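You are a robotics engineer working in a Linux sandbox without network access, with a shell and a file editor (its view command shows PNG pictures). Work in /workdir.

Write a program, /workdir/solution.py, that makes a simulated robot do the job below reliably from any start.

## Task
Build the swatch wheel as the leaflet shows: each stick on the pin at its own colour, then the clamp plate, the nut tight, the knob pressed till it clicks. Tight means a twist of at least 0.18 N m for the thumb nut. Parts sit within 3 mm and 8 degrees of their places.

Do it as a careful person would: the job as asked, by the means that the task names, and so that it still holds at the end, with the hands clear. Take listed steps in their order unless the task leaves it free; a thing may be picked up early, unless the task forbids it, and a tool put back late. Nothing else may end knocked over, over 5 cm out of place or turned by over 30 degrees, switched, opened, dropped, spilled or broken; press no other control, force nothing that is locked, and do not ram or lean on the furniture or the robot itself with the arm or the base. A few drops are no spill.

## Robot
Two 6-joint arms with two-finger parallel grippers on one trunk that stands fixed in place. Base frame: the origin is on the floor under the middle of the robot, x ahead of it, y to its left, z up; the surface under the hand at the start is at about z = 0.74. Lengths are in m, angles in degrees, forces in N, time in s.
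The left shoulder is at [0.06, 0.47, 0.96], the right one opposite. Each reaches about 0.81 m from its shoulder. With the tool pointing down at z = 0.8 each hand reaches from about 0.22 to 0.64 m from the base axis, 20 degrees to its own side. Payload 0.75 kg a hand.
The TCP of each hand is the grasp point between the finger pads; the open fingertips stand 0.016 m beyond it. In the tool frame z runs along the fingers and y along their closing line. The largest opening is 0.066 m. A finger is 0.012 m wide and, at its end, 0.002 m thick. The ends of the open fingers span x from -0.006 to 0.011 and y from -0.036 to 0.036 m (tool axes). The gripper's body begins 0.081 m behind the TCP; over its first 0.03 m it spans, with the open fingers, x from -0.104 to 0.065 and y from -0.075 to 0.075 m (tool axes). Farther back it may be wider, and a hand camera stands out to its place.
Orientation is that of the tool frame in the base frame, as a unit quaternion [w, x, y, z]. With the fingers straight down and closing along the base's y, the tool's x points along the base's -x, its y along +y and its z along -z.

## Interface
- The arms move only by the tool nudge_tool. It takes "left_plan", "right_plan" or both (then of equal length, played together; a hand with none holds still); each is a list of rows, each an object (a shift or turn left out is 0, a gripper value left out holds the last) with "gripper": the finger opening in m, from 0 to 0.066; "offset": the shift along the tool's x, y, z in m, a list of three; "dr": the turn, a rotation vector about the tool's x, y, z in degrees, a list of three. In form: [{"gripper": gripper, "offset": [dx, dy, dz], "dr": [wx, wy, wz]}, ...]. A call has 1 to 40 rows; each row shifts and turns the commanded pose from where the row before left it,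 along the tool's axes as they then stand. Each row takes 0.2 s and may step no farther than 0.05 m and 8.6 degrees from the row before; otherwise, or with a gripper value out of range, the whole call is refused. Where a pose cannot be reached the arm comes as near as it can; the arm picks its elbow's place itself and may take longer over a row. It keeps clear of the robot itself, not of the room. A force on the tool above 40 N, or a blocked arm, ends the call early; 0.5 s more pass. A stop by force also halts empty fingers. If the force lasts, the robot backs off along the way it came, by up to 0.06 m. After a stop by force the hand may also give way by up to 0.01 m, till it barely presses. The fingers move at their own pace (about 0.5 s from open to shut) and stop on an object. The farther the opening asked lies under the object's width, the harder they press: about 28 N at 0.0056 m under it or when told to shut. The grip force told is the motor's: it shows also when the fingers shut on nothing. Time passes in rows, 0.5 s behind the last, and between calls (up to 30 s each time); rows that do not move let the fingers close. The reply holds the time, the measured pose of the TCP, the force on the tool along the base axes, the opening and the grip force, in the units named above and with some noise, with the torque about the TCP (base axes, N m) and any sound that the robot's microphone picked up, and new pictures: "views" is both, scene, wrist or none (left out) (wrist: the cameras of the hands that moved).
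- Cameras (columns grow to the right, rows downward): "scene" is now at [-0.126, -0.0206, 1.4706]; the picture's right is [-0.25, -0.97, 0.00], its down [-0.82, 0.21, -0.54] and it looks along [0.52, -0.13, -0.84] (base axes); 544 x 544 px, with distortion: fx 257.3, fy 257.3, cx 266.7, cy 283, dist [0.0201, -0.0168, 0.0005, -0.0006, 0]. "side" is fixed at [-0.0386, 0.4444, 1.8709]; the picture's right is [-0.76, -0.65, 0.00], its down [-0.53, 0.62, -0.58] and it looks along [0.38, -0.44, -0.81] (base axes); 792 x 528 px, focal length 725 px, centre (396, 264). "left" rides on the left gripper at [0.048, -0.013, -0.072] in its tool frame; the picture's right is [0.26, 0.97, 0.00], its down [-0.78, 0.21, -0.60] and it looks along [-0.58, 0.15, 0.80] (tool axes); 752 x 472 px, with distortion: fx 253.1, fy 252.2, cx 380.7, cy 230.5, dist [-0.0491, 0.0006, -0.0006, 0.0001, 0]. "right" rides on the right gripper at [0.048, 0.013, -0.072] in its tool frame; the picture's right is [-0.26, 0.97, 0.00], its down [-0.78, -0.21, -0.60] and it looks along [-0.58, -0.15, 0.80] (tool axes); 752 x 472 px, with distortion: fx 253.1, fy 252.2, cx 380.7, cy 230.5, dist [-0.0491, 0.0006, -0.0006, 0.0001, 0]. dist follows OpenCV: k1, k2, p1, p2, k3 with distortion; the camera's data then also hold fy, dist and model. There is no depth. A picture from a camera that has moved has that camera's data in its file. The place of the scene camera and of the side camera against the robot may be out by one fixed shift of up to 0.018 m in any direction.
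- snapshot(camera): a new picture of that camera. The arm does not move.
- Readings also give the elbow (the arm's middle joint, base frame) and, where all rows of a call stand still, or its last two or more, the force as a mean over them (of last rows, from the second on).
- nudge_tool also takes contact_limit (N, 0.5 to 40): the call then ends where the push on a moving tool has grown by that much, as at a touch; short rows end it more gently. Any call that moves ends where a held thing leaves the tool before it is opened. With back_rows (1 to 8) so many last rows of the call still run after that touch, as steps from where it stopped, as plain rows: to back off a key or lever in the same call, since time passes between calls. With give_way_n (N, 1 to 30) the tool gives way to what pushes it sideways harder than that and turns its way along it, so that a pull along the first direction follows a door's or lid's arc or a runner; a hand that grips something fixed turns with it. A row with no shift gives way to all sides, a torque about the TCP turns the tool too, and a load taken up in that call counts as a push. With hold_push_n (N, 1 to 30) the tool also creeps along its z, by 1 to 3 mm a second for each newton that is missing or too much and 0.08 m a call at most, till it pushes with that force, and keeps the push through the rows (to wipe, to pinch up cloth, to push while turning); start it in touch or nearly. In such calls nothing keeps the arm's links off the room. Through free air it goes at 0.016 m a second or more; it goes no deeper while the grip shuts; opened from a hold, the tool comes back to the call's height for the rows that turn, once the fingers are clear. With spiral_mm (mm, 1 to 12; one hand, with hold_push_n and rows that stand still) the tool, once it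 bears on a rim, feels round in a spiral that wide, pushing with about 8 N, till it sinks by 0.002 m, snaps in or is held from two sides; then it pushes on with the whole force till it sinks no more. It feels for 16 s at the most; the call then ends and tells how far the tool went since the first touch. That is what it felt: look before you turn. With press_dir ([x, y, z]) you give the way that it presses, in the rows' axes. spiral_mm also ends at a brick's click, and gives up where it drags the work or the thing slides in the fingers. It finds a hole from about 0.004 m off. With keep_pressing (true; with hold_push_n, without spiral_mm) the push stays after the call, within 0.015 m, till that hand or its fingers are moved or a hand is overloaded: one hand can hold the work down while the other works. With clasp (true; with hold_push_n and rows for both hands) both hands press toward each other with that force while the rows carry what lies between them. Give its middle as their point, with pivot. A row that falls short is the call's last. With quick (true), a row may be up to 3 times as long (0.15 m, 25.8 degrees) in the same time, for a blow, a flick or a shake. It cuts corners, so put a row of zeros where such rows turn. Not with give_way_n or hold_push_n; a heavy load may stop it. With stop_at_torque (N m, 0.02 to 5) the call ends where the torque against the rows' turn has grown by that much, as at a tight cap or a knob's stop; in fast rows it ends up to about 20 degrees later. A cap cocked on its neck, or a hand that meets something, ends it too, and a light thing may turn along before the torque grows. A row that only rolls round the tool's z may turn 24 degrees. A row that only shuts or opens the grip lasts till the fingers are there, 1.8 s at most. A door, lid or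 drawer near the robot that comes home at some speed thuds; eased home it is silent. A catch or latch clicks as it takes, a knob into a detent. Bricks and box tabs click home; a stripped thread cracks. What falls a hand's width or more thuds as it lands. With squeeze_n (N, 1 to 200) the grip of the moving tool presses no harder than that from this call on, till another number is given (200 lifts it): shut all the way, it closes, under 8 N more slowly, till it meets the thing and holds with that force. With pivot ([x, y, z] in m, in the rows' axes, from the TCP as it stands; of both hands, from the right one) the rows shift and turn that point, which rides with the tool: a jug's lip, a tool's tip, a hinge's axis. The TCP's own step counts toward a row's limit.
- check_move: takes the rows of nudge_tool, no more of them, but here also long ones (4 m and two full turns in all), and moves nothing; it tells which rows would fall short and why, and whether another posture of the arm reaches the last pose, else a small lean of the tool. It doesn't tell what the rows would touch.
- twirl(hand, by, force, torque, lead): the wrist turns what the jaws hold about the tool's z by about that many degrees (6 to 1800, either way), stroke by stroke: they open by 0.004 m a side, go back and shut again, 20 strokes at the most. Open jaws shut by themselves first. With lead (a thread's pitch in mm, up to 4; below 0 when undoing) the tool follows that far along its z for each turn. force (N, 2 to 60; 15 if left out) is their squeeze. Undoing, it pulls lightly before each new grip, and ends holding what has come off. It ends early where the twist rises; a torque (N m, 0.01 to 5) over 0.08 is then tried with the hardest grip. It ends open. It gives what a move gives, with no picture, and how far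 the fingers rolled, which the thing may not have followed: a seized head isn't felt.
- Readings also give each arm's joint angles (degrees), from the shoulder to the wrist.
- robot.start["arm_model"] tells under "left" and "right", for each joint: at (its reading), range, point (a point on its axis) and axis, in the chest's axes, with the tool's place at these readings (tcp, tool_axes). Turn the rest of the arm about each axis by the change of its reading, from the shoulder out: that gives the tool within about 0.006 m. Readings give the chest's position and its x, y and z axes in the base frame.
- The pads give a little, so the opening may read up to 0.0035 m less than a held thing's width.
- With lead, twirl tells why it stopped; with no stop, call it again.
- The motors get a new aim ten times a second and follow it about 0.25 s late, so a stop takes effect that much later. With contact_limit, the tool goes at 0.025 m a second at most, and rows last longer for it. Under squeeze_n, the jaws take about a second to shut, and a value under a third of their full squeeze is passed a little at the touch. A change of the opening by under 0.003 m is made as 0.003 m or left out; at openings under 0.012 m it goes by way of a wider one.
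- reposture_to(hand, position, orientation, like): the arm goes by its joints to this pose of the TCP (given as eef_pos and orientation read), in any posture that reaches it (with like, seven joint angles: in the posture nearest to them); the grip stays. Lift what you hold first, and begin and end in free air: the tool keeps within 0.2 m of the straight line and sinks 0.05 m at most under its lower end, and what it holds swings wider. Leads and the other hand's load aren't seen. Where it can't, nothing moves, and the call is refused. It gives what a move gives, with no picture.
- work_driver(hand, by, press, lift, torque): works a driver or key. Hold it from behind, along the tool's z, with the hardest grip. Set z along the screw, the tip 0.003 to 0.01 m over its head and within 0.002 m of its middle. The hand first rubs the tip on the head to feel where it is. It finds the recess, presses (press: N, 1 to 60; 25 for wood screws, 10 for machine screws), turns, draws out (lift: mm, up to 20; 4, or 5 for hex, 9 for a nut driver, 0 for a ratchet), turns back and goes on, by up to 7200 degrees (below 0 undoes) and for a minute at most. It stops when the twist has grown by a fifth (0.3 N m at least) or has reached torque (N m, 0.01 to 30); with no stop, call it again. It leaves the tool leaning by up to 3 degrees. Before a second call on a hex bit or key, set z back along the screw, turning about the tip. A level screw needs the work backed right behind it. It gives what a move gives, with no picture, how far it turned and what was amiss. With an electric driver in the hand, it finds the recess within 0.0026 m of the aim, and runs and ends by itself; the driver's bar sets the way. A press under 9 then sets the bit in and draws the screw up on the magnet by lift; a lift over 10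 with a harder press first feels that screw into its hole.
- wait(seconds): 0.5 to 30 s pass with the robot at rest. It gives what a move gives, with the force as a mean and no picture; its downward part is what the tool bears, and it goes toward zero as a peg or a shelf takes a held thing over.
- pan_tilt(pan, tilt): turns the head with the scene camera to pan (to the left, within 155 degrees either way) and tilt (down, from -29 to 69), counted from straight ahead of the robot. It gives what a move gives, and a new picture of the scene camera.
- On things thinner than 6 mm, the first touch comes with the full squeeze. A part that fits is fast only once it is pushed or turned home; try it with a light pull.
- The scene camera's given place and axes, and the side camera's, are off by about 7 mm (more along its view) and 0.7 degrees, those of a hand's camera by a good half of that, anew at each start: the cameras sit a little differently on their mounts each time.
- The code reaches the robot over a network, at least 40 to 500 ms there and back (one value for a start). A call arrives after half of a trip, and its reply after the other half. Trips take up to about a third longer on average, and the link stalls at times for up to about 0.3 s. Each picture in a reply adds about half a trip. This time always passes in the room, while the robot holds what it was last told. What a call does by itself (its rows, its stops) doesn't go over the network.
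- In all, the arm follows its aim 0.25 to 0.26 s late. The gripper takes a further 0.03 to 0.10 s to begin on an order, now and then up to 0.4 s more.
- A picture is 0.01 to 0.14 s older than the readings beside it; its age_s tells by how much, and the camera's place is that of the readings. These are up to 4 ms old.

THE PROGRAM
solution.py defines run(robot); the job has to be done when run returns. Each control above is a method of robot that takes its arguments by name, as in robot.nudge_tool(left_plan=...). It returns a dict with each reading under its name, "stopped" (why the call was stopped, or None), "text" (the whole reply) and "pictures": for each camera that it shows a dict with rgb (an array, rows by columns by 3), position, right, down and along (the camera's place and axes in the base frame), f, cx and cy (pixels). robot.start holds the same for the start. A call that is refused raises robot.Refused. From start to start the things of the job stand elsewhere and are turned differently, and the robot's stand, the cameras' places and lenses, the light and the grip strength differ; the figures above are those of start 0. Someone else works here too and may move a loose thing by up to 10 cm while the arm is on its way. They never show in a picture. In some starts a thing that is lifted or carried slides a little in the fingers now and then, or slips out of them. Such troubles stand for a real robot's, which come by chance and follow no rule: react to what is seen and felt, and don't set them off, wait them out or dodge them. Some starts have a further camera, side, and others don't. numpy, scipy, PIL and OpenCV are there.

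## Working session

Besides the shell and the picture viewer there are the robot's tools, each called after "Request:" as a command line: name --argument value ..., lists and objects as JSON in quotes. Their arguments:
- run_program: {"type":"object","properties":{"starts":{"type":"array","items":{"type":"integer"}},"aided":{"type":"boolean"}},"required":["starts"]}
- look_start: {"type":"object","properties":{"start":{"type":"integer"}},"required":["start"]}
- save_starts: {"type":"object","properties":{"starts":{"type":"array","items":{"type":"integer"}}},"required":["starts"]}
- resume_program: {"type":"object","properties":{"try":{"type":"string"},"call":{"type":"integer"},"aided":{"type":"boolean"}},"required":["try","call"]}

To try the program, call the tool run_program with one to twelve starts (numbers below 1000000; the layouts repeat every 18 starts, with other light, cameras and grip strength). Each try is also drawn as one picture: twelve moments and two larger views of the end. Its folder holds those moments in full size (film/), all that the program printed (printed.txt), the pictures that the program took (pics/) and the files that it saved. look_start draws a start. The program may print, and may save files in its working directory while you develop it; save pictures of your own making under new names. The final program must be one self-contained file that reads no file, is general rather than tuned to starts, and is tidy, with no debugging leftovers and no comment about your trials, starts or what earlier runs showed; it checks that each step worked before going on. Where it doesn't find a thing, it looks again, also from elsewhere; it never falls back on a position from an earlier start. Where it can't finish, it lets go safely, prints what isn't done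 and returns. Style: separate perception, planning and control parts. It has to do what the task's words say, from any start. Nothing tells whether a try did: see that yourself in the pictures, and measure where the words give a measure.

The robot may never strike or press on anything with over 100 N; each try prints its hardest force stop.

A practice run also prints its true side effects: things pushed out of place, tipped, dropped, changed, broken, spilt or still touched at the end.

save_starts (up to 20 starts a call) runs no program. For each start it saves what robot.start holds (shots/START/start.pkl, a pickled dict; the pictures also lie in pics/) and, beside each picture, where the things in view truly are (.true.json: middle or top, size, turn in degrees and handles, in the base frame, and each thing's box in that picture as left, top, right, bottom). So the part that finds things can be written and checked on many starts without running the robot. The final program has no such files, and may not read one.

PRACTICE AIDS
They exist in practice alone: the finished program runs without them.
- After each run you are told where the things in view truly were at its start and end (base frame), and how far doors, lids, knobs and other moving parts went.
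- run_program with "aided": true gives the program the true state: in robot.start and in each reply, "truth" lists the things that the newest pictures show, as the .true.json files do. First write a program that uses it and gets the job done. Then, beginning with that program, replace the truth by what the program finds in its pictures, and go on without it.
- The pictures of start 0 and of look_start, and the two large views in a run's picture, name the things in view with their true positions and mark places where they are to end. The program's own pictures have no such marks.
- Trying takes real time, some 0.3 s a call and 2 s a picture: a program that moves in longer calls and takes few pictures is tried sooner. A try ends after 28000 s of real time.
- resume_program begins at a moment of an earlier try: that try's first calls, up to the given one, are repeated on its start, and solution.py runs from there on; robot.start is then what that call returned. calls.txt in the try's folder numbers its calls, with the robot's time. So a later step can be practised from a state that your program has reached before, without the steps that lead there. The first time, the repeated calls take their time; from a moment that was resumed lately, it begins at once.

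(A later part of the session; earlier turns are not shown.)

```bash
cd /workdir; for s in runs/021_start*; do echo $s moves $(grep -c "^# move_wheel" $s/printed.txt) $(grep -h "Trying again" $s/printed.txt | cut -c14-70 | sort | uniq -c | tr -s ' ' | tr '\n' ';') $(grep aligned $s/printed.txt | tr -s ' '); done; grep -n "^# \|find_wheel\|aligned" runs/021_start10/printed.txt | sed 's/  */ /g' | head -50 | cut -c1-120
```

```text
runs/021_start0 moves 2 1 the gem knob is not where it was; aligned right [ 3.8 1.9 -0.3] [-1.8 1.7 1.2] aligned left [-4. -1.6 0.4] [ 1.2 -2.5 -1.2]
runs/021_start1 moves 5 1 the blue stick is not where it was; aligned right [-0.3 -1.3 -0.3] [-4. 0.7 -0.3] aligned left [ 0.3 1.3 -4.1] [6.6 1. 0.3]
runs/021_start10 moves 91 9 the wheel cannot be brought within reach; aligned right [0.1 0.8 2.9] [ 2.4 -1.3 -2. ] aligned left [ 0.6 -1.1 0.2] [-0.2 -1.3 2. ]
runs/021_start11 moves 1 aligned right [0.1 0.2 2.3] [ 2.5 -0.4 1.8] aligned left [ 0.1 -0. 0.5] [ 1.9 -1. -1.8]
runs/021_start12 moves 1 aligned right [1.6 1.2 1. ] [ 0.8 0.9 -0.9] aligned left [-1.2 -1.3 -1.3] [ 4.2 -2.2 0.9]
runs/021_start13 moves 1 1 the pink stick is not where it was; aligned right [0.6 3.2 0.9] [-0.2 -1.4 0.6] aligned left [-0.8 -3.1 -0.9] [ 1.2 -1.9 -0.6]
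runs/021_start14 moves 2 aligned right [ 3.4 3.7 -4. ] [-6.3 0.1 3.9] aligned left [-3.4 -3.3 0.4] [-1.4 -2.9 -3.9]
runs/021_start15 moves 45 4 the wheel cannot be brought within reach; aligned right [-1.6 2.8 3.3] [ 4. -2.7 -2.1] aligned left [ 2.3 -2.7 2.7] [-4. -1.9 2.1]
runs/021_start3 moves 2 aligned right [ 1.8 6.1 -4.9] [-6.6 -1.2 1.5] aligned left [-2.5 -5.9 1.3] [-1.8 -2.5 -1.5]
runs/021_start4 moves 2 aligned right [-1.5 -3.4 0.4] [-0.4 -0.2 0.3] aligned left [1.5 3.4 3.6] [ 0.4 1.4 -0.3]
runs/021_start6 moves 2 aligned right [1. 5.5 0. ] [-3. -3.3 -3.6] aligned left [ 1. -5.1 5.9] [-4.7 -1.5 3.6]
runs/021_start9 moves 2 aligned right [-1.4 -0.9 -0.6] [-0.3 -0.7 -0.5] aligned left [1.3 0.9 0.6] [0.7 0.5 0.5]
9:# locate_wheel
12: find_wheel False -> [573.2 75.4 775.2] tilt(-0.9 2.6) yaw -50.7 s0.97 n278
49:# move_wheel
54: find_wheel True -> [573.1 80.5 781.3] tilt(-0.6 -1.6) yaw -54.9 s0.95 n231
64: find_wheel False -> [313.4 19.5 782.2] tilt(0.6 -0.5) yaw -42.1 s0.96 n229
65:# move_wheel
70: find_wheel True -> [312.9 19.7 783.4] tilt(1.3 0.9) yaw -42.2 s0.99 n287
80: find_wheel False -> [315.2 2.9 783.4] tilt(-0.0 0.1) yaw -44.6 s0.99 n322
81:# move_wheel
86: find_wheel True -> [315.7 4. 783.3] tilt(-0.1 -0.1) yaw -44.6 s0.99 n306
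96: find_wheel False -> [315.5 3.4 783.4] tilt(-0.0 -0.1) yaw -44.7 s1.00 n319
97:# move_wheel
102: find_wheel True -> [315.3 3.9 783.2] tilt(-0.1 -0.1) yaw -44.6 s1.00 n308
112: find_wheel False -> [315.2 3.2 783.3] tilt(0.1 -0.0) yaw -44.6 s1.00 n323
113:# move_wheel
118: find_wheel True -> [315.2 3.6 783.2] tilt(-0.0 -0.0) yaw -44.6 s1.00 n306
128: find_wheel False -> [315.3 3.2 783.6] tilt(0.0 -0.0) yaw -44.7 s1.00 n324
129:# move_wheel
132: find_wheel True -> [315.4 3.6 783.4] tilt(-0.1 0.0) yaw -44.6 s0.99 n307
142: find_wheel False -> [315.5 3.1 783.4] tilt(0.1 -0.0) yaw -44.6 s1.00 n320
143:# move_wheel
148: find_wheel True -> [315.4 3.5 783.6] tilt(-0.1 0.0) yaw -44.6 s1.00 n311
158: find_wheel False -> [315.4 3.3 783.5] tilt(0.1 -0.0) yaw -44.6 s1.00 n319
159:# move_wheel
162: find_wheel True -> [315.3 3.7 783.1] tilt(-0.0 -0.0) yaw -44.6 s1.00 n304
172: find_wheel False -> [315.6 3.4 783.4] tilt(0.1 0.0) yaw -44.7 s1.00 n324
173:# move_wheel
178: find_wheel True -> [315.2 3.6 783.6] tilt(-0.1 0.0) yaw -44.7 s1.00 n301
188: find_wheel False -> [315.2 2.9 783.3] tilt(0.0 0.0) yaw -44.7 s1.00 n318
190:# recover
193:# move_wheel
197: find_wheel True -> [315.1 3.6 783.4] tilt(-0.0 -0.0) yaw -44.6 s1.00 n310
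207: find_wheel False -> [315.5 3.3 783.4] tilt(-0.0 0.0) yaw -44.7 s0.99 n320
208:# move_wheel
213: find_wheel True -> [315.2 3.8 783.4] tilt(-0.1 -0.0) yaw -44.6 s1.00 n309
223: find_wheel False -> [315.3 3.2 783.2] tilt(0.1 -0.0) yaw -44.6 s1.00 n321
224:# move_wheel
229: find_wheel True -> [315.3 3.7 783.2] tilt(-0.1 0.0) yaw -44.7 s1.00 n309
239: find_wheel False -> [315.4 3.5 783.5] tilt(0.0 0.0) yaw -44.6 s1.00 n322
240:# move_wheel
243: find_wheel True -> [315.4 4. 783.5] tilt(-0.0 -0.0) yaw -44.7 s1.00 n299
253: find_wheel False -> [315.3 3.3 783.3] tilt(0.1 0.0) yaw -44.7 s1.00 n323
254:# move_wheel
259: find_wheel True -> [315.5 3.9 783.5] tilt(-0.1 -0.0) yaw -44.7 s0.99 n298
269: find_wheel False -> [315.6 3.4 783.4] tilt(0.1 0.0) yaw -44.7 s1.00 n319
270:# move_wheel
275: find_wheel True -> [315.4 4.1 783.3] tilt(-0.0 -0.0) yaw -44.7 s1.00 n305
285: find_wheel False -> [315.7 3.6 783.4] tilt(0.0 0.0) yaw -44.7 s1.00 n326
286:# move_wheel
291: find_wheel True -> [315.4 3.9 783.6] tilt(-0.0 0.0) yaw -44.7 s1.00 n305
```

```bash
cd /workdir; wc -l src/*.py; cat src/g_job.py
```

```text
   99 src/a_geometry.py
   50 src/b_parts.py
  229 src/c1_view.py
  108 src/c2_wheel.py
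   98 src/c3_stick.py
  174 src/c4_round.py
  274 src/d_kinematics.py
  302 src/e_arm.py
  275 src/f_bench.py
  322 src/g_job.py
 1931 total


# ======================================================================================
# The job
# ======================================================================================

class Job(Bench):

    def __init__(self, robot):
        super().__init__(robot)
        self.tight = self.clicked = False

    def task(self, part):
        """The arm that is to fit a part, the part, and how it holds it or could hold it."""
        if arm := self.holder(part):
            return arm, part, [arm.hold]
        arm, lying = self.taker(part), self.lying[part]
        return arm, part, [expected_hold(part, grip, lying) for grip in grips_for(arm, part, lying)]

    # ---- Threading a part onto its pin or the post

    def bring(self, part):
        """Fetches a part to above the wheel; gives the arm, and the part's pose on its peg's tip as from the wheel."""
        arm, _, _ = task = self.task(part)
        if arm.held is not part:
            self.present_wheel([task])
            self.take(arm, part)
        for _ in range(4):
            tasks = [self.task(part)]
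            if room_for(tasks, self.wheel) <= 0 and bench_place(tasks, self.wheel) is None:
                self.set_down(arm)
                raise Mishap(f"the {part} sat badly in the fingers")
            self.present_wheel(tasks)
            self.travel(arm, threading_pose(arm, self.wheel, part, arm.hold))
            view = arm.look()
            self.check_hold(arm, view)
            if self.see_wheel(arm, view) and (t := threading_pose(arm, self.wheel, part, arm.hold)) is not None:
                return arm, inverse(self.wheel) @ t @ arm.hold
        raise Mishap("the wheel does not stay under the hand")

    def over(self, arm, tip, height):
        return raised(self.wheel @ tip, height) @ inverse(arm.hold)

    def offset(self, arm, tip):
        """Where the held part's hole is seen to be from its peg's tip."""
        view = arm.look()
        self.check_hold(arm, view)
        if not self.see_wheel(arm, view):
            raise Mishap("the wheel has moved")
        return (arm.pose @ arm.hold - self.wheel @ tip)[:3, 3]

    def thread_pin(self, arm, tip):
        """Brings a stick's hole over its pin and lowers it, again and again till it is seen to be on."""
        clear = 3.5 * MM
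        arm.arrive(self.over(arm, tip, clear), via=[self.over(arm, tip, 0.03)])
        self.offset(arm, tip)
        for aside in SEEKING[:9]:
            hole, goal = arm.hold[:3, 3], displaced(self.over(arm, tip, 0), aside)
            if norm(arm.miss(goal, hole)[:2]) > 0.7 * MM:
                arm.settle(raised(goal, clear), 0.7 * MM, hole)
            arm.lower(raised(goal, -6 * MM), hole)
            offset = self.offset(arm, tip)
            if offset[2] < -3.2 * MM and norm(offset[:2]) < 1.8 * MM:
                return
            arm.rise(max(clear - offset[2], 5 * MM))
            arm.arrive(self.over(arm, tip, clear))
        raise Mishap(f"the {arm.held} does not go onto its pin")

    def thread_post(self, arm, tip):
        """Tries a round part on the post with a light touch, since it tips easily, till it slips on.

        The height at which it seems to touch shows how far the camera misjudges its distance.
        """
        arm.arrive(self.over(arm, tip, 6 * MM), via=[self.over(arm, tip, 0.03)])
        self.offset(arm, tip)
        touch = 0.5 * MM
        for aside in SEEKING:
            ray = (arm.pose @ arm.hold - arm.pose @ arm.mount)[:3, 3]
            hole, goal = arm.hold[:3, 3], displaced(self.over(arm, tip, 0), aside + ray * touch / ray[2])
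            arm.settle(raised(goal, 3.5 * MM), 0.6 * MM, hole)
            arm.feel_down(raised(goal, -6 * MM), hole)
            offset = self.offset(arm, tip)
            if offset[2] < -3.3 * MM and norm(offset[:2]) < 2.5 * MM:
                return
            touch = (touch + 2 * np.clip(offset[2], -1.5 * MM, 3 * MM)) / 3
            arm.rise(max(6 * MM, 6 * MM - offset[2]))
        raise Mishap(f"the {arm.held} does not go onto the post")

    def let_go(self, arm):
        self.fitted.append(arm.held.name)
        arm.open(arm.held.width + 9 * MM)
        arm.rise(0.035)
        arm.open(WIDE_OPEN)

    # ---- Sticks

    def fit_stick(self, stick):
        if stick.name not in self.fitted:
            arm, tip = self.bring(stick)
            self.thread_pin(arm, tip)
            arm.ease_grip()
            arm.lower(self.over(arm, seat(stick.name), -MM), apply(arm.hold, (STICK_GRIP, 0, 0)), push=2 * MM)
            self.let_go(arm)
        if not self.inspect_sticks([stick]):
            raise Mishap(f"the {stick} is not on its pin")

    def inspect_sticks(self, sticks):
        """Looks till each stick is seen on its pin; the others count as loose again."""
        for view in self.views_of_wheel(self.working):
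            sticks = [stick for stick in sticks if not stick_is_seated(view, self.wheel, stick)]
            if not sticks:
                return True
        for stick in sticks:
            self.fitted.remove(stick.name)
            self.forget(stick, self.wheel[:3, 3])
        return False

    def fit_sticks(self):
        tasks = self.persist(lambda: [self.task(stick) for stick in STICKS])
        self.persist(self.present_wheel, tasks)
        self.persist(self.align_arms)
        self.persist(self.present_wheel, tasks, 4)
        for _ in range(4):
            for stick in STICKS:
                if stick.name not in self.fitted:
                    self.persist(self.fit_stick, stick)
            if self.persist(self.inspect_sticks, STICKS):
                return
        raise Mishap("the sticks do not stay on their pins")

    # ---- Plate, nut and knob

    def inspect_post(self, part, height):
        """Looks till a round part is seen on the post at about a height; tells whether it is."""
        seen = (height_on_post(view, self.wheel, part, [height]) for view in self.views_of_wheel(self.working))
        return any(found is not None and abs(found - height) < 4 * MM for found in seen)

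    def is_on_post(self, part, height):
        """Brings the books up to date on a part that has left the hand, on purpose or by slipping out."""
        gone = part in self.hints and part not in self.lying and not self.holder(part)
        on_post = gone and self.inspect_post(part, height)
        self.fitted = [name for name in self.fitted if name != part.name] + [part.name] * on_post
        return on_post

    def put_on_post(self, part, rest):
        """Slides a part down the post to the height where it rests."""
        if self.is_on_post(part, rest):
            return
        arm, tip = self.bring(part)
        self.thread_post(arm, tip)
        for height in np.arange(rest - MM, POST_HEIGHT - 0.008, 0.011)[::-1]:
            if arm.lower(self.over(arm, tip, height - POST_HEIGHT), arm.hold[:3, 3], push=3 * MM) > 3 * MM:
                break
        self.let_go(arm)
        if not self.is_on_post(part, rest):
            self.forget(part, self.wheel[:3, 3])
            raise Mishap(f"the {part} is not down on the post")

    def upright_arm(self):
        """The arm for work on the post with the fingers straight down, and the wheel within its reach."""
        arm = max(self.arms, key=lambda arm: (room_to_thread(arm, self.wheel, NUT, NUT_HOLD) > 0, arm is self.working))
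        self.present_wheel([(arm, NUT, [NUT_HOLD])])
        return arm

    def reach_for_nut(self):
        """Brings an open hand straight down about the nut."""
        arm = self.upright_arm()
        self.travel(arm, turning_grip(arm, self.wheel, NUT_START))
        arm.arrive(raised(turning_grip(arm, self.wheel, NUT_START), 0.035), gap=WIDE_OPEN)
        view = arm.look()
        if not self.see_wheel(arm, view):
            raise Mishap("the wheel has moved")
        height = height_on_post(arm.as_now(view), self.wheel, NUT, (NUT_START, NUT_SEAT)) or NUT_START
        grip = turning_grip(arm, self.wheel, np.clip(height, NUT_SEAT, NUT_START))
        arm.settle(raised(grip, 0.016), 1.1 * MM, tries=4, gap=NUT.width + 0.012)
        arm.lower(grip, push=3 * MM)
        return arm

    @staticmethod
    def grip_nut(arm):
        """Winds the open hand back and takes a fresh grip; gives the twist that the wrist's own friction shows."""
        if arm.squeeze > 5:
            arm.open(NUT.width + 0.01)
        if arm.q[5] > 10 - STROKE / 2:
            arm.roll(-STROKE / 2 - arm.q[5])
        friction = np.clip(abs(arm.twist), 0.04, 0.1)
        arm.close()
        if not arm.grips(NUT.width):
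            raise Mishap("the fingers have lost the nut")
        return friction

    def run_nut_down(self, arm):
        """Turns the nut briskly, stroke by stroke, till it meets the plate."""
        friction = self.grip_nut(arm)
        for _ in range(20):
            if arm.roll(STROKE / 2 - arm.q[5], stop_at_torque=0.1):
                friction = self.grip_nut(arm)
                continue
            for _ in range(2):
                arm.roll(4)
                if arm.twist > friction + TIGHT / 2:
                    return friction
        raise Mishap("the nut does not come down")

    def draw_nut_tight(self, arm, friction):
        """Turns on by small steps till the twist is well over the one asked for; bears down to keep the wheel still."""
        for bearing, margin in ((5 * MM, 1.4), (7 * MM, 1.35), (9 * MM, 1.3), (11 * MM, 1.2)):
            arm.nudge(-UP * bearing)
            twists, tight = [], False
            while not tight and len(twists) < 16 and arm.q[5] < STROKE / 2 + 15:
                arm.roll(5)
                twists.append(arm.twist - friction)
                tight = sum(twists[-3:]) / 3 > margin * TIGHT or min(([0] + twists)[-2:]) > 1.7 * TIGHT
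                if twists[-1] < max(twists) - 0.17:
                    break
            arm.nudge(UP * bearing)
            if tight:
                return
            friction = self.grip_nut(arm)
        raise Mishap("the nut does not get tight")

    def tighten_nut(self):
        arm = self.reach_for_nut()
        self.draw_nut_tight(arm, self.run_nut_down(arm))
        arm.open(NUT.width + 0.01)
        arm.rise(0.04)
        arm.open(WIDE_OPEN)
        if not self.inspect_post(NUT, NUT_SEAT + MM):
            raise Mishap("the nut is stiff, but not down on the plate")
        self.tight = True

    def press_with_fingertips(self):
        arm = self.upright_arm()
        self.travel(arm, pressing_pose(arm, self.wheel))
        arm.arrive(raised(pressing_pose(arm, self.wheel), 0.025), gap=WIDE_OPEN)
        if not self.see_wheel(arm):
            raise Mishap("the wheel has moved")
        arm.close()
        arm.settle(raised(pressing_pose(arm, self.wheel), 8 * MM), MM)
        arm.lower(raised(pressing_pose(arm, self.wheel), 2 * MM), push=MM)
        arm.press(-PAD[:3, 3], 28, shove=0.024)
        arm.rise(0.025)
        arm.open(WIDE_OPEN)

    def fit_knob(self):
        """Sets the knob on lightly, as the pads would slide under a hard push; the fingertips press it home."""
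        if not self.is_on_post(KNOB, KNOB_SEAT + MM):
            arm, tip = self.bring(KNOB)
            for each in self.arms:
                each.heard_click = False
            self.thread_post(arm, tip)
            arm.press(arm.hold[:3, 3], 9)
            self.let_go(arm)
            if not self.is_on_post(KNOB, KNOB_SEAT + MM):
                self.forget(KNOB, self.wheel[:3, 3])
                raise Mishap("the knob is not on the post")
        if not any(arm.heard_click for arm in self.arms):
            self.press_with_fingertips()
        self.clicked = any(arm.heard_click for arm in self.arms)
        if not self.clicked:
            raise Mishap("the knob has not clicked")

    # ---- The whole

    def recover(self):
        """After a mishap: notes what has slipped out, and draws the working hand clear."""
        arm = self.working
        if arm is None:
            return
        if arm.held and not arm.grips(arm.held.width):
            self.forget(arm.held, arm.pose[:3, 3])
            arm.held = None
        if not arm.held:
            arm.open(float(np.clip(arm.gap + 8 * MM, 0.02, WIDE_OPEN)))
        if arm.pose[2, 3] < TRAVEL_HEIGHT - 0.02:
            arm.rise(0.03)

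    def persist(self, step, *arguments, tries=6):
        for left in reversed(range(tries)):
            try:
                return step(*arguments)
            except Mishap as mishap:
                if not left:
                    raise
                print(f"Trying again: {mishap}")
            with suppress(Mishap):
                self.recover()

    def build(self):
        self.persist(self.calibrate)
        self.persist(self.locate_wheel)
        self.fit_sticks()
        self.persist(self.put_on_post, PLATE, PLATE_SEAT)
        self.persist(self.put_on_post, NUT, NUT_START)
        self.persist(self.tighten_nut, tries=4)
        self.persist(self.fit_knob)

    def clear_hands(self):
        """Lays down what is still held, and parks both arms."""
        with suppress(Mishap):
            self.recover()
        for arm in self.arms:
            if arm.held:
                with suppress(Mishap):
                    self.persist(lambda: arm.held and self.set_down(arm), tries=3)
        if self.working:
            with suppress(Mishap):
                self.persist(self.working.fly, parking(self.working), tries=3)

    def undone(self):
        missing = [f"the {part} is not fitted" for part in PARTS if part.name not in self.fitted]
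        return missing + ["the nut is not tight"] * (not self.tight) + ["the knob has not clicked"] * (not self.clicked)


def run(robot):
    job = Job(robot)
    try:
        job.build()
    except Mishap as mishap:
        print(f"Stopping: {mishap}")
    job.clear_hands()
    print("Not done: " + "; ".join(job.undone()) if job.undone() else "The swatch wheel is built.")
```

```bash
cd /workdir; cat src/f_bench.py; cat dev/ll.sh dev/lg.sh dev/mk.sh dev/rs.sh
```

```text
# ======================================================================================
# Control: finding, taking and moving things
# ======================================================================================

STICKS = [Stick(colour) for colour in COLOURS]
PLATE, NUT, KNOB = Plate(), Nut(), Knob()
PARTS = STICKS + [PLATE, NUT, KNOB]


class Bench:
    """Both arms, and what is known of the things on the table. One arm works while the other is parked."""

    def __init__(self, robot):
        self.robot = robot
        self.arms = [Arm(robot, side) for side in ("left", "right")]
        self.working = None
        self.wheel = flat([0.56, 0.0, HUB_HEIGHT])
        self.wheel_known = False
        self.fitted = []        # the names of the parts on the wheel
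        self.lying = {}         # the poses of the loose parts, as last seen
        self.hints = {}         # where to begin the search for a part that has gone astray

    def other(self, arm):
        return self.arms[1 - self.arms.index(arm)]

    def holder(self, part):
        return next((arm for arm in self.arms if arm.held is part), None)

    def nearer_arm(self, point):
        return min(self.arms, key=lambda arm: norm(point - arm.kin.shoulder))

    def travel(self, arm, target):
        if target is None:
            raise Mishap("a place is out of reach")
        if self.working is self.other(arm):
            self.working.fly(parking(self.working))
        self.working = arm
        arm.fly(target)

    def calibrate(self):
        """Measures each camera's place on its hand and the colour of its light, over the bare table."""
        for arm in sorted(self.arms, key=lambda arm: -arm.sign * arm.pose[1, 3]):
            nominal, mounts = arm.mount, [true_mount(self.robot.start["pictures"][arm.side], arm.mount, arm.gap)]
            arm.open(WIDE_OPEN)
            for y, yaw in ((0.33, 90), (0.4, 120), (0.3, 60)):
                arm.swing(fingers_down([0.33, y * arm.sign, 0.86], yaw * arm.sign))
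                picture = arm.picture()
                mounts.append(true_mount(picture, nominal, arm.gap))
                if mounts[-1] is not None:
                    break
            arm.mount = ([nominal] + [mount for mount in mounts if mount is not None])[-1]
            arm.gain = white_balance(picture, arm.pose @ arm.mount)
            arm.fly(parking(arm))

    # ---- The wheel

    def sight_wheel(self, arm, view):
        """Brings the wheel's pose up to date from a view; tells whether it was seen."""
        if arm.held:
            view = view.behind(*arm.held.solids(arm.pose @ arm.hold))
        fit = find_wheel(view, self.wheel, self.fitted, arm.skew_doubt, self.wheel_known)
        self.wheel_known = fit is not None
        if self.wheel_known:
            self.wheel = arm.level_by(fit)
        return self.wheel_known

    def locate_wheel(self, arm=None):
        """Looks at the wheel with an arm's camera, and searches for it if it is not where it was."""
        for index, spot in enumerate([self.wheel[:3, 3]] + search_spots(self.wheel[:3, 3])):
            spot = np.r_[spot[:2], self.wheel[2, 3]]
            looker = arm if arm and index == 0 else self.nearer_arm(spot)
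            target = viewpoint(looker, spot, 0.21)
            if target is not None:
                self.travel(looker, target)
                self.wheel = flat(spot, heading(self.wheel[:3, 0]))
                if self.sight_wheel(looker, looker.look()):
                    return
        raise Mishap("the wheel is nowhere to be seen")

    def see_wheel(self, arm, view=None):
        """Looks at the wheel from where the arm stands, and else from elsewhere; tells whether it had stayed put."""
        before = self.wheel
        if not self.sight_wheel(arm, view or arm.look()):
            self.locate_wheel(arm)
            return False
        move, rotation = difference(self.wheel, before)
        return norm(move[:2]) < 0.012 and abs(rotation[2]) < 8

    def views_of_wheel(self, arm):
        """Views that show the wheel: from where the arm stands, then from side after side."""
        for swivel in (None, 0, 90, -90):
            if swivel is not None:
                target = viewpoint(arm, self.wheel[:3, 3], 0.19, swivel)
                if target is None:
                    continue
                self.travel(arm, target)
            view = arm.look()
            if self.sight_wheel(arm, view):
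                yield arm.as_now(view)
            elif swivel is not None:
                self.locate_wheel(arm)

    def align_arms(self):
        """Corrects the readings so that both arms see the wheel at one place, and at its true height."""
        sights = []
        for arm in self.arms + self.arms[:1]:
            self.locate_wheel(arm)
            sights.append((self.working, self.working.pose, self.wheel))
        (_, _, first), (one, _, second), (other, _, third) = sights
        if one is other or norm((first - third)[:3, 3]) > 6 * MM:
            raise Mishap("the wheel has moved")
        move, rotation = difference(third, second)
        self.wheel = displaced(second, move / 2, rotation / 2)
        self.wheel[2, 3] = HUB_HEIGHT
        for arm, tool, seen in sights[1:]:
            arm.align(tool, seen, self.wheel)

    def move_wheel(self, goal):
        """Draws the wheel by its post toward a pose; slowly if it carries anything."""
        height, width = handle_of(self.fitted)
        first = self.nearer_arm(self.wheel[:3, 3])
        arms = [arm for arm in (first, self.other(first))
                if not arm.held and post_grip(arm, self.wheel, height, goal) is not None]
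        if not arms:
            raise Mishap("the wheel stands out of reach")
        arm = arms[0]
        grip = post_grip(arm, self.wheel, height, goal)
        self.travel(arm, grip)
        arm.move(raised(grip, HOVER + 0.005), gap=0.05)
        if not self.see_wheel(arm) or (grip := post_grip(arm, self.wheel, height, goal)) is None:
            return
        arm.move(raised(grip, HOVER), gap=width + 0.024)
        arm.move(grip, step=0.015)
        arm.close()
        if arm.grips(width):
            start, wheel, route = arm.pose, self.wheel, drag_route(arm, self.wheel, goal)
            try:
                arm.move(*route, step=0.004 if self.fitted else 0.013)
                arm.nudge(-0.6 * arm.miss(route[-1]) * [1, 1, 0])
            finally:
                moved = arm.pose @ inverse(start) @ wheel
                self.wheel, self.wheel_known = flat(np.r_[moved[:2, 3], wheel[2, 3]], heading(moved[:3, 0])), False
        arm.open(width + 0.024)
        arm.rise(HOVER + 0.005)
        arm.open(WIDE_OPEN)
        self.see_wheel(arm)

    def present_wheel(self, tasks, wanted=0):
        """Sees to it that the wheel stands clear, and where the arms have room for the tasks; if possible, the
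        room wanted."""
        for moves in range(9):
            if not self.wheel_known:
                self.locate_wheel()
            clear = self.fitted or -0.012 < self.wheel[0, 3] - BENCH < 0.04
            room = room_for(tasks, self.wheel) if clear else -1.0
            if room > (wanted if moves < 5 else 0):
                return
            place = bench_place(tasks, self.wheel)
            if clear and (place is None or room_for(tasks, place) < max(room, 0) + 1):
                return
            if place is None:
                place = flat([BENCH, 0, self.wheel[2, 3]], heading(self.wheel[:3, 0]))
            self.move_wheel(drag_goal(self.wheel, place))
        raise Mishap("the wheel cannot be brought within reach")

    # ---- Loose parts

    def is_loose(self, part, t):
        """False for what is drawn on the leaflet behind the work, for the wheel's own sectors, and for the
        sticks on their pins."""
        seats = [self.wheel @ seat(name) for name in self.fitted if name in COLOURS and isinstance(part, Stick)]
        taken = any(norm(s[:2, 3] - t[:2, 3]) < 0.012 and norm(difference(s, t)[1]) < 15 for s in seats)
        inside = norm((t - self.wheel)[:2, 3]) < SECTOR_OUTER and t[2, 3] < HUB_HEIGHT - 0.015
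        return not taken and not inside and t[0, 3] < 0.69 and TABLE - 0.025 < t[2, 3] < HUB_HEIGHT + 0.04

    def sight(self, part, view, near, span):
        """Notes where a loose part lies if a view shows it; tells whether it does."""
        levels = [near[2]] + ([HUB_HEIGHT + 3 * MM] if norm((near - self.wheel[:3, 3])[:2]) < span + 0.06 else [])
        for level in levels:
            fit = part.find(view, np.r_[near[:2], level], span)
            if fit and self.is_loose(part, fit.pose):
                self.lying[part] = fit.pose
                return True
        return False

    def locate(self, part):
        """Looks from place after place till the part is found, and notes other parts on the way."""
        first = [self.hints[part]] if part in self.hints else supply_spots(part)
        for swivel in (0, 70):
            for spot in first + search_spots(np.mean(first, 0)):
                if part in self.lying:
                    return
                arm = self.nearer_arm(spot)
                target = viewpoint(arm, spot, 0.22, swivel * arm.sign)
                if target is None:
                    continue
                self.travel(arm, target)
                view = arm.look()
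                for sought in PARTS:
                    if sought not in self.lying and sought.name not in self.fitted and not self.holder(sought):
                        self.sight(sought, view, spot, 0.15)
        if part not in self.lying:
            raise Mishap(f"the {part} is nowhere to be seen")

    def forget(self, part, place):
        self.lying.pop(part, None)
        self.hints[part] = np.r_[place[:2], BOARD]

    def taker(self, part):
        """The arm that is to take a part."""
        self.locate(part)
        first = self.nearer_arm(self.lying[part][:3, 3])
        for arm in (first, self.other(first)):
            if grips_for(arm, part, self.lying[part]):
                return arm
        self.forget(part, self.lying[part][:3, 3])
        raise Mishap(f"the {part} lies out of reach")

    def approach(self, arm, part):
        """Hovers over a part till it is seen where the hand expects it, and gives the grip."""
        for _ in range(4):
            place = self.lying[part][:3, 3]
            grip = grip_for(arm, part, self.lying[part], self.wheel)
            self.travel(arm, grip)
            arm.arrive(raised(grip, HOVER), gap=WIDE_OPEN)
            view = arm.look()
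            if not (self.sight(part, view, place, 0.03) or self.sight(part, view, place, 0.13)):
                break
            anew = grip_for(arm, part, self.lying[part], self.wheel)
            if anew is not None and norm(anew[:3, 3] - grip[:3, 3]) < 0.015 and norm(difference(anew, grip)[1]) < 12:
                return anew
        self.forget(part, place)
        raise Mishap(f"the {part} is not where it was")

    def take(self, arm, part):
        grip = self.approach(arm, part)
        lying = self.lying[part]
        arm.settle(raised(grip, 0.018), 1.6 * MM, tries=3, gap=part.opening)
        if arm.lower(grip, push=3 * MM) > 2 * MM:
            arm.relax()
        arm.close()
        if not arm.grips(part.width):
            arm.open(part.opening)
            arm.rise(HOVER)
            raise Mishap(f"the fingers missed the {part}")
        arm.held, arm.hold = part, expected_hold(part, arm.pose, lying)
        self.forget(part, lying[:3, 3])
        arm.rise(0.03)
        self.check_hold(arm, arm.look())

    def check_hold(self, arm, view):
        """Measures anew how the part sits in the fingers, where it may have slid or tipped."""
        part = arm.held
        if not arm.grips(part.width):
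            raise Mishap(f"the {part} has slipped out")
        hold = held_pose(view, part, arm.pose, arm.hold)
        if hold is not None:
            arm.hold = hold
        return hold is not None

    def set_down(self, arm):
        """Lays what the hand holds on a free spot of the table, close to its arm."""
        part = arm.held
        others = np.array([t[:3, 3] for t in self.lying.values()] + [self.wheel[:3, 3]])
        spots = [np.array([x, y * arm.sign, TABLE]) for x, y in ((0.37, 0.27), (0.36, 0.36), (0.28, 0.24))]
        spot = max(spots, key=lambda spot: min(norm((others - spot)[:, :2]).min(), 0.08))
        target = roomiest(arm, upright_holds(arm, spot, arm.hold))
        self.travel(arm, target)
        arm.arrive(raised(target, 0.015))
        arm.lower(raised(target, -4 * MM), push=3 * MM)
        self.lying[part] = arm.pose @ arm.hold
        arm.open(part.opening)
        arm.rise(HOVER)
#!/bin/bash
# ll.sh RUN a b [width]: compact lines a..b of printed.txt
sed -n $2,$3p /workdir/runs/$1/printed.txt | sed 's/ e \[[^]]*\]//; s/ e None//; s/  */ /g; s/\[ /[/g; s/stops so far: [0-9]*, the hardest at [0-9]* N//' | grep -v '\] picture' | cut -c1-${4:-130}
#!/bin/bash
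# lg.sh RUN from to : compact log lines between call numbers
awk -v a=$2 -v b=$3 '{ if (match($0,/^  \[[0-9]+/)) n=substr($0,4,RLENGTH-3)+0; if (n>=a && n<=b) print }' /workdir/runs/$1/printed.txt | sed 's/ e \[[^]]*\]//; s/ e None//; s/  */ /g; s/\[ /[/g' | cut -c1-${4:-170}
#!/bin/bash
# mk.sh [experiment]: development build with hooks
cd /workdir; cat src/[a-e]*.py $(ls src/[f-z]*.py 2>/dev/null) $1 dev/hook.py > solution.py; python3 -c "import ast;ast.parse(open('solution.py').read())"
#!/bin/bash
# rs.sh RUN n exp.py : development build that resumes with the state logged at call n
cd /workdir; python3 - $1 $2 > /tmp/blob.py <<'P'
import pickle,sys,base64,re,zlib
run,n=sys.argv[1],int(sys.argv[2])
L=pickle.load(open(f'runs/{run}/log.pkl','rb')); e=[e for e in L if e['n']==n][0]
S=pickle.load(open('shots/0/start.pkl','rb')); S={k:S[k] for k in('arm_model','chest axes','chest position')}
S=[e for e in L if e.get('S')][0]['S'] if any(e.get('S') for e in L) else {k:v for k,v in pickle.load(open('shots/%d/start.pkl'%(int(re.search(r'start(\d+)',run)[1])%18),'rb')).items() if k in S}
print('\nBLOB=%r\nFIRST=%d\n'%(base64.b64encode(zlib.compress(pickle.dumps((e['state'],S)))),n))
P
cat src/*.py /tmp/blob.py $3 dev/hook.py > solution.py; python3 -c "import ast;ast.parse(open('solution.py').read())"
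```

```bash
cd /workdir; cat src/d_kinematics.py
```

```text
# ======================================================================================
# Planning: what an arm can reach, and how
# ======================================================================================

class Kinematics:
    """Waist, shoulder, elbow, forearm roll, wrist pitch and wrist roll of one arm."""

    JOINTS = [0, 1, 3, 4, 5, 6]

    def __init__(self, start, side):
        model = start["arm_model"][side]
        chest = pose(np.array(start["chest axes"]).T, start["chest position"])
        self.home = np.array(model["at"])[self.JOINTS]
        self.range = np.array(model["range"])[self.JOINTS]
        self.points = apply(chest, model["point"])[self.JOINTS]
        self.axes = unit(np.array(model["axis"])[self.JOINTS] @ chest[:3, :3].T)
        self.tool = chest @ pose(Rotation.from_matrix(np.array(model["tool_axes"]).T).as_matrix(), model["tcp"])
        self.shoulder = self.points[1]

    def _chain(self, q):
        rotations = Rotation.from_rotvec(self.axes * (q - self.home)[:, None], degrees=True).as_matrix()
        t, axes, points = np.eye(4), [], []
        for axis, point, rotation in zip(self.axes, self.points, rotations):
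            axes.append(t[:3, :3] @ axis)
            points.append(apply(t, point))
            t = t @ pose(rotation, point - rotation @ point)
        t = t @ self.tool
        return t, np.hstack([np.cross(axes, t[:3, 3] - np.array(points)), axes]).T

    def forward(self, q):
        return self._chain(q)[0]

    def solve(self, target, seed):
        """The joint angles nearest to seed that give the pose, or None."""
        q = np.array(seed, float)
        for _ in range(30):
            t, jacobian = self._chain(q)
            move, rotation = difference(target, t)
            error = np.r_[move, np.radians(rotation)]
            if np.abs(error).max() < 1e-6:
                return q
            step = np.degrees(np.linalg.solve(jacobian.T @ jacobian + 1e-6 * np.eye(6), jacobian.T @ error))
            q += step * min(1.0, 25.0 / np.abs(step).max())
        return None

    def posture(self, target):
        """The elbow-up posture for a pose, or None."""
        waist = self.bearing(target[:3, 3] - 0.2 * target[:3, 2]) - self.bearing(self.points[5])
        seed = np.array([self.home[0] + waist * np.sign(self.axes[0, 2]), 35.0, 75.0, 0.0, 70.0, 0.0])
        seed[5] = rotvec(inverse(self.forward(seed)) @ target)[2] * np.sign(self.axes[5] @ self.tool[:3, 2])
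        q = self.solve(target, seed)
        if q is not None:
            q[5] = wrap(q[5])
        return q

    def bearing(self, point):
        return heading(point - self.shoulder)

    def room(self, target):
        """How far the posture for a pose stays inside the joints' useful ranges; the wrist's roll needs least."""
        q = self.posture(target)
        if q is None:
            return -90.0
        low = np.maximum(self.range[:, 0], [-175, -30, 27, -75, 16, -175])
        high = np.minimum(self.range[:, 1], [175, 70, 135, 75, 126, 175])
        return float((np.minimum(q - low, high - q) * [1, 1, 1, 1, 1, 4]).min())


def fingers_down(position, yaw):
    """A tool pose with its x axis, the camera's side, toward yaw."""
    return flat(position, yaw) @ turn(x=180)


def leaning(t, toward, lean):
    """The pose tipped about its origin, so that the fingertips swing toward a heading."""
    return displaced(t, 0, polar(lean, toward - 90))


TRAVEL_HEIGHT = TABLE + 0.135
HOVER = 0.04
AMPLE = 7.0             # with so many degrees of room in its joints, an arm needs no better posture
BENCH = 0.31            # at this x the wheel is clear of the robot and the boards, and both hands reach it upright
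STICK_GRIP = 23 * MM    # from a stick's hole to where it is held
STROKE = 300            # how far the wrist turns the nut with one grip
# Where a hole is tried, one place after another, about where its peg is thought to be.
SEEKING = polar(np.array([0, 0, 0, 0.9, 0.9, 0.9, 0.9, 0.9, 0.9, 1.7, 1.7, 1.7, 1.7]) * MM, 137.5 * np.arange(13))
PAD = shift(-4 * MM, 0, -16 * MM)       # from the middle of the fingertips' ends to the TCP
NUT_HOLD = shift(z=0.016) @ turn(x=180)     # the nut in the tool frame, while it is turned


def headroom(arm, t):
    """The room that the joints have at a pose and above it."""
    return -1.0 if t is None else min(arm.room(t), arm.room(raised(t, HOVER)))


def first_good(candidates, room, enough=AMPLE):
    """The first candidate with enough room; else the one with clearly the most, or None if none has any."""
    best, most = None, 0.0
    for candidate in candidates:
        value = room(candidate)
        if value >= enough:
            return candidate
        if value > most:
            best, most = candidate, value + 0.5
    return best


def roomiest(arm, candidates, enough=AMPLE):
    return first_good(candidates, lambda t: headroom(arm, t), enough)


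def overhead(arm, t):
    """The pose lifted to the travel height, and drawn in as far as that needs."""
    lifted = raised(t, max(TRAVEL_HEIGHT - t[2, 3], 0))
    inward = polar(-1, arm.kin.bearing(t[:3, 3]))
    drawn = [displaced(lifted, inward * distance) for distance in (0, 0.015, 0.03, 0.05)]
    return max(drawn, key=lambda t: min(round(arm.room(t) / 3), 5))


def parking(arm):
    return fingers_down([0.35, 0.46 * arm.sign, TRAVEL_HEIGHT + 0.02], 180)


def viewpoint(arm, spot, distance, swivel=0.0):
    """A tool pose from which the camera sees a spot clear of the fingers."""
    bearing = arm.kin.bearing(spot)
    sight = arm.mount[:3, 3] + distance * unit(np.array([-0.2, 0.05 * arm.sign, 1.0]))
    poses = (leaning(fingers_down(spot, bearing + 180 + swivel), bearing, lean) @ shift(*-sight)
             for lean in (0, 8, 16, 24, 32, 40, -10, -20))
    return roomiest(arm, (raised(t, max(TRAVEL_HEIGHT - t[2, 3], 0)) for t in poses), 5)


def search_spots(near):
    """Places all over the table's reachable part, the nearest first."""
    spots = [np.array([x, y, BOARD]) for x in (0.26, 0.38, 0.5, 0.61) for y in np.arange(-0.5, 0.51, 0.2)]
    return sorted(spots, key=lambda spot: norm(spot - near))


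def supply_spots(part):
    """Where the search for a part begins: the sticks are laid out in front of the round parts."""
    return [np.array([0.485 if isinstance(part, Stick) else 0.6, y, BOARD + 4 * MM]) for y in (-0.24, -0.4, 0.18, 0.34)]


def stick_grip(stick, lean=0.0, twist=0.0):
    """Across the shaft, with the camera over the hole and the fingertips a little under the underside."""
    tips = stick @ shift(STICK_GRIP, 0, (5 * np.sin(np.radians(abs(lean))) - 6) * MM)
    return tips @ turn(z=twist) @ turn(y=180 + lean) @ PAD


def round_grip(part, place, toward, lean, swivel=0.0):
    """From above with the part's axis through the TCP, the fingertips swung toward a heading."""
    middle = place + UP * (part.grip_floor + 7 * MM)
    depth = 16 * MM - (4.5 * MM - 9 * MM * np.sin(np.radians(lean))) / np.cos(np.radians(lean))
    return leaning(fingers_down(middle, toward + 180 + swivel), toward, lean) @ shift(z=-depth)


def grips_for(arm, part, t):
    """The ways in which an arm can take a part that lies at a pose, the handiest first."""
    if isinstance(part, Stick):
        stick = flat(t[:3, 3], heading(t[:3, 0])) if tilt_of(t) < 6 else t
        grips = [roomiest(arm, (stick_grip(stick, lean, twist) for twist in (0, 3, -3, 6, -6, 8, -8)))
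                 for lean in (0, 3, -3, 6, -6, 9, -9, 12, 15, 18, 21, 24)]
    else:
        bearing = arm.kin.bearing(t[:3, 3])
        grips = [roomiest(arm, (round_grip(part, t[:3, 3], bearing, lean) for lean in range(0, 40, 3)))]
    rooms = [headroom(arm, grip) for grip in grips]
    return [grip for grip, room in zip(grips, rooms) if room > 0 and room >= min(4, max(rooms))]


def grip_for(arm, part, t, wheel):
    """The handiest grip that also leaves room to thread the part onto the wheel; None if it cannot be taken."""
    grips = grips_for(arm, part, t)
    best = first_good(grips, lambda grip: room_to_thread(arm, wheel, part, expected_hold(part, grip, t)))
    return grips[0] if grips and best is None else best


def expected_hold(part, grip, t):
    """A part's pose in the tool frame once the closing fingers have lined it up."""
    hold = inverse(grip) @ t
    if isinstance(part, Stick):
        along = hold[:3, 0]
        hold = pose(rot([0, np.degrees(np.arctan2(-along[2], along[0])), 0]), hold[:3, 3])
    hold[1, 3] = 0.0
    return hold


def drag_goal(wheel, place):
    """From between the boards the wheel is first drawn nearly straight back, and not turned."""
    back, aside = wheel[0, 3] - place[0, 3], place[1, 3] - wheel[1, 3]
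    if back > 0.06:
        aside = np.clip(aside, -back / 4, back / 4)
    return displaced(wheel, [-back, aside, 0], difference(place, wheel)[1] * (back < 0.15))


def handle_of(fitted):
    """What the wheel is moved by: the height of the grip over the hub, and the width there."""
    if Nut.name in fitted:
        return NUT_SEAT + 0.017, Nut.width
    return (0.031, Plate.width) if Plate.name in fitted else (0.027, 2 * POST_RADIUS)


def post_grip(arm, wheel, height, goal):
    """Across the post so that a finger pushes it toward the goal, as nearly as the reach allows."""
    middle = wheel[:3, 3] + UP * height
    bearing = arm.kin.bearing(middle)
    aside = (heading(goal[:3, 3] - middle) - bearing) % 180 - 90
    ways = [(bearing + share * aside, lean) for share in (1, 0.75, 0.5, 0) for lean in range(0, 45, 4)]
    return roomiest(arm, (leaning(fingers_down(middle, toward + 180), toward, lean) @ shift(-3.5 * MM)
                          for toward, lean in ways + [(bearing, lean) for lean in (48, 52, 56)]), 5)


def drag_route(arm, wheel, goal):
    """The tool poses that take the gripped wheel toward a goal, as far as they can be reached."""
    (move, rotation), grip, route = difference(goal, wheel), inverse(wheel) @ arm.pose, []
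    for share in np.linspace(0, 1, int(max(norm(move) / 0.012, norm(rotation) / 4)) + 2)[1:]:
        t = displaced(wheel, share * move * [1, 1, 0], share * rotation) @ grip
        if arm.room(t) < 2 and len(route) > 2:
            break
        route.append(t)
    return route


def upright_holds(arm, place, hold):
    """Tool poses that hold a part upright at a place, the handiest first."""
    yaw = arm.kin.bearing(place) + 180 - heading(inverse(hold)[:3, 0])
    return [flat(place, yaw + swivel) @ inverse(hold) for swivel in (0, 25, -25, 50, -50, 80, -80, 110, -110)]


def threading_pose(arm, wheel, part, hold):
    """The tool pose that holds a part on the tip of its pin or post, or None."""
    if isinstance(part, Stick):
        return roomiest(arm, [wheel @ seat(part.name) @ shift(z=PIN_HEIGHT) @ inverse(hold)])
    return roomiest(arm, upright_holds(arm, wheel[:3, 3] + UP * POST_HEIGHT, hold))


def room_to_thread(arm, wheel, part, hold):
    return headroom(arm, threading_pose(arm, wheel, part, hold))


def turning_grip(arm, wheel, height):
    """Straight down about the nut at a height, with the wrist wound back for a stroke."""
    return flat(wheel[:3, 3] + UP * height, arm.kin.bearing(wheel[:3, 3]) + 180 + STROKE / 2) @ inverse(NUT_HOLD)


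def pressing_pose(arm, wheel):
    """With the shut fingertips on the knob's top."""
    top = wheel[:3, 3] + UP * (KNOB_SEAT + KNOB_HEIGHT)
    return fingers_down(top, arm.kin.bearing(top) + 180) @ PAD


def room_for(tasks, wheel):
    """The least room that the arms have for threading; a task is an arm, a part, and the holds to choose from."""
    least = AMPLE
    for arm, part, holds in tasks:
        most = -1.0
        for hold in holds:
            most = max(most, room_to_thread(arm, wheel, part, hold))
            if most >= least:
                break
        least = min(least, most)
        if least <= 0:
            break
    return least


def bench_place(tasks, wheel):
    """A pose for the wheel, other than the one it has, that suits the tasks; None if there is none."""
    ways = sorted(((y, yaw) for y in (0, 12, -12, 28, -28, 55, -55) for yaw in (0, 8, -8, 16, -16, 24, -24)),
                  key=lambda way: abs(way[0]) + abs(way[1]))
    places = [flat([BENCH, y * MM, wheel[2, 3]], heading(wheel[:3, 0]) + yaw) for y, yaw in ways]
    places = [place for place, (_, yaw) in zip(places, ways) if yaw or norm((place - wheel)[:2, 3]) > 0.01]
    return first_good(places, lambda place: room_for(tasks, place))
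```

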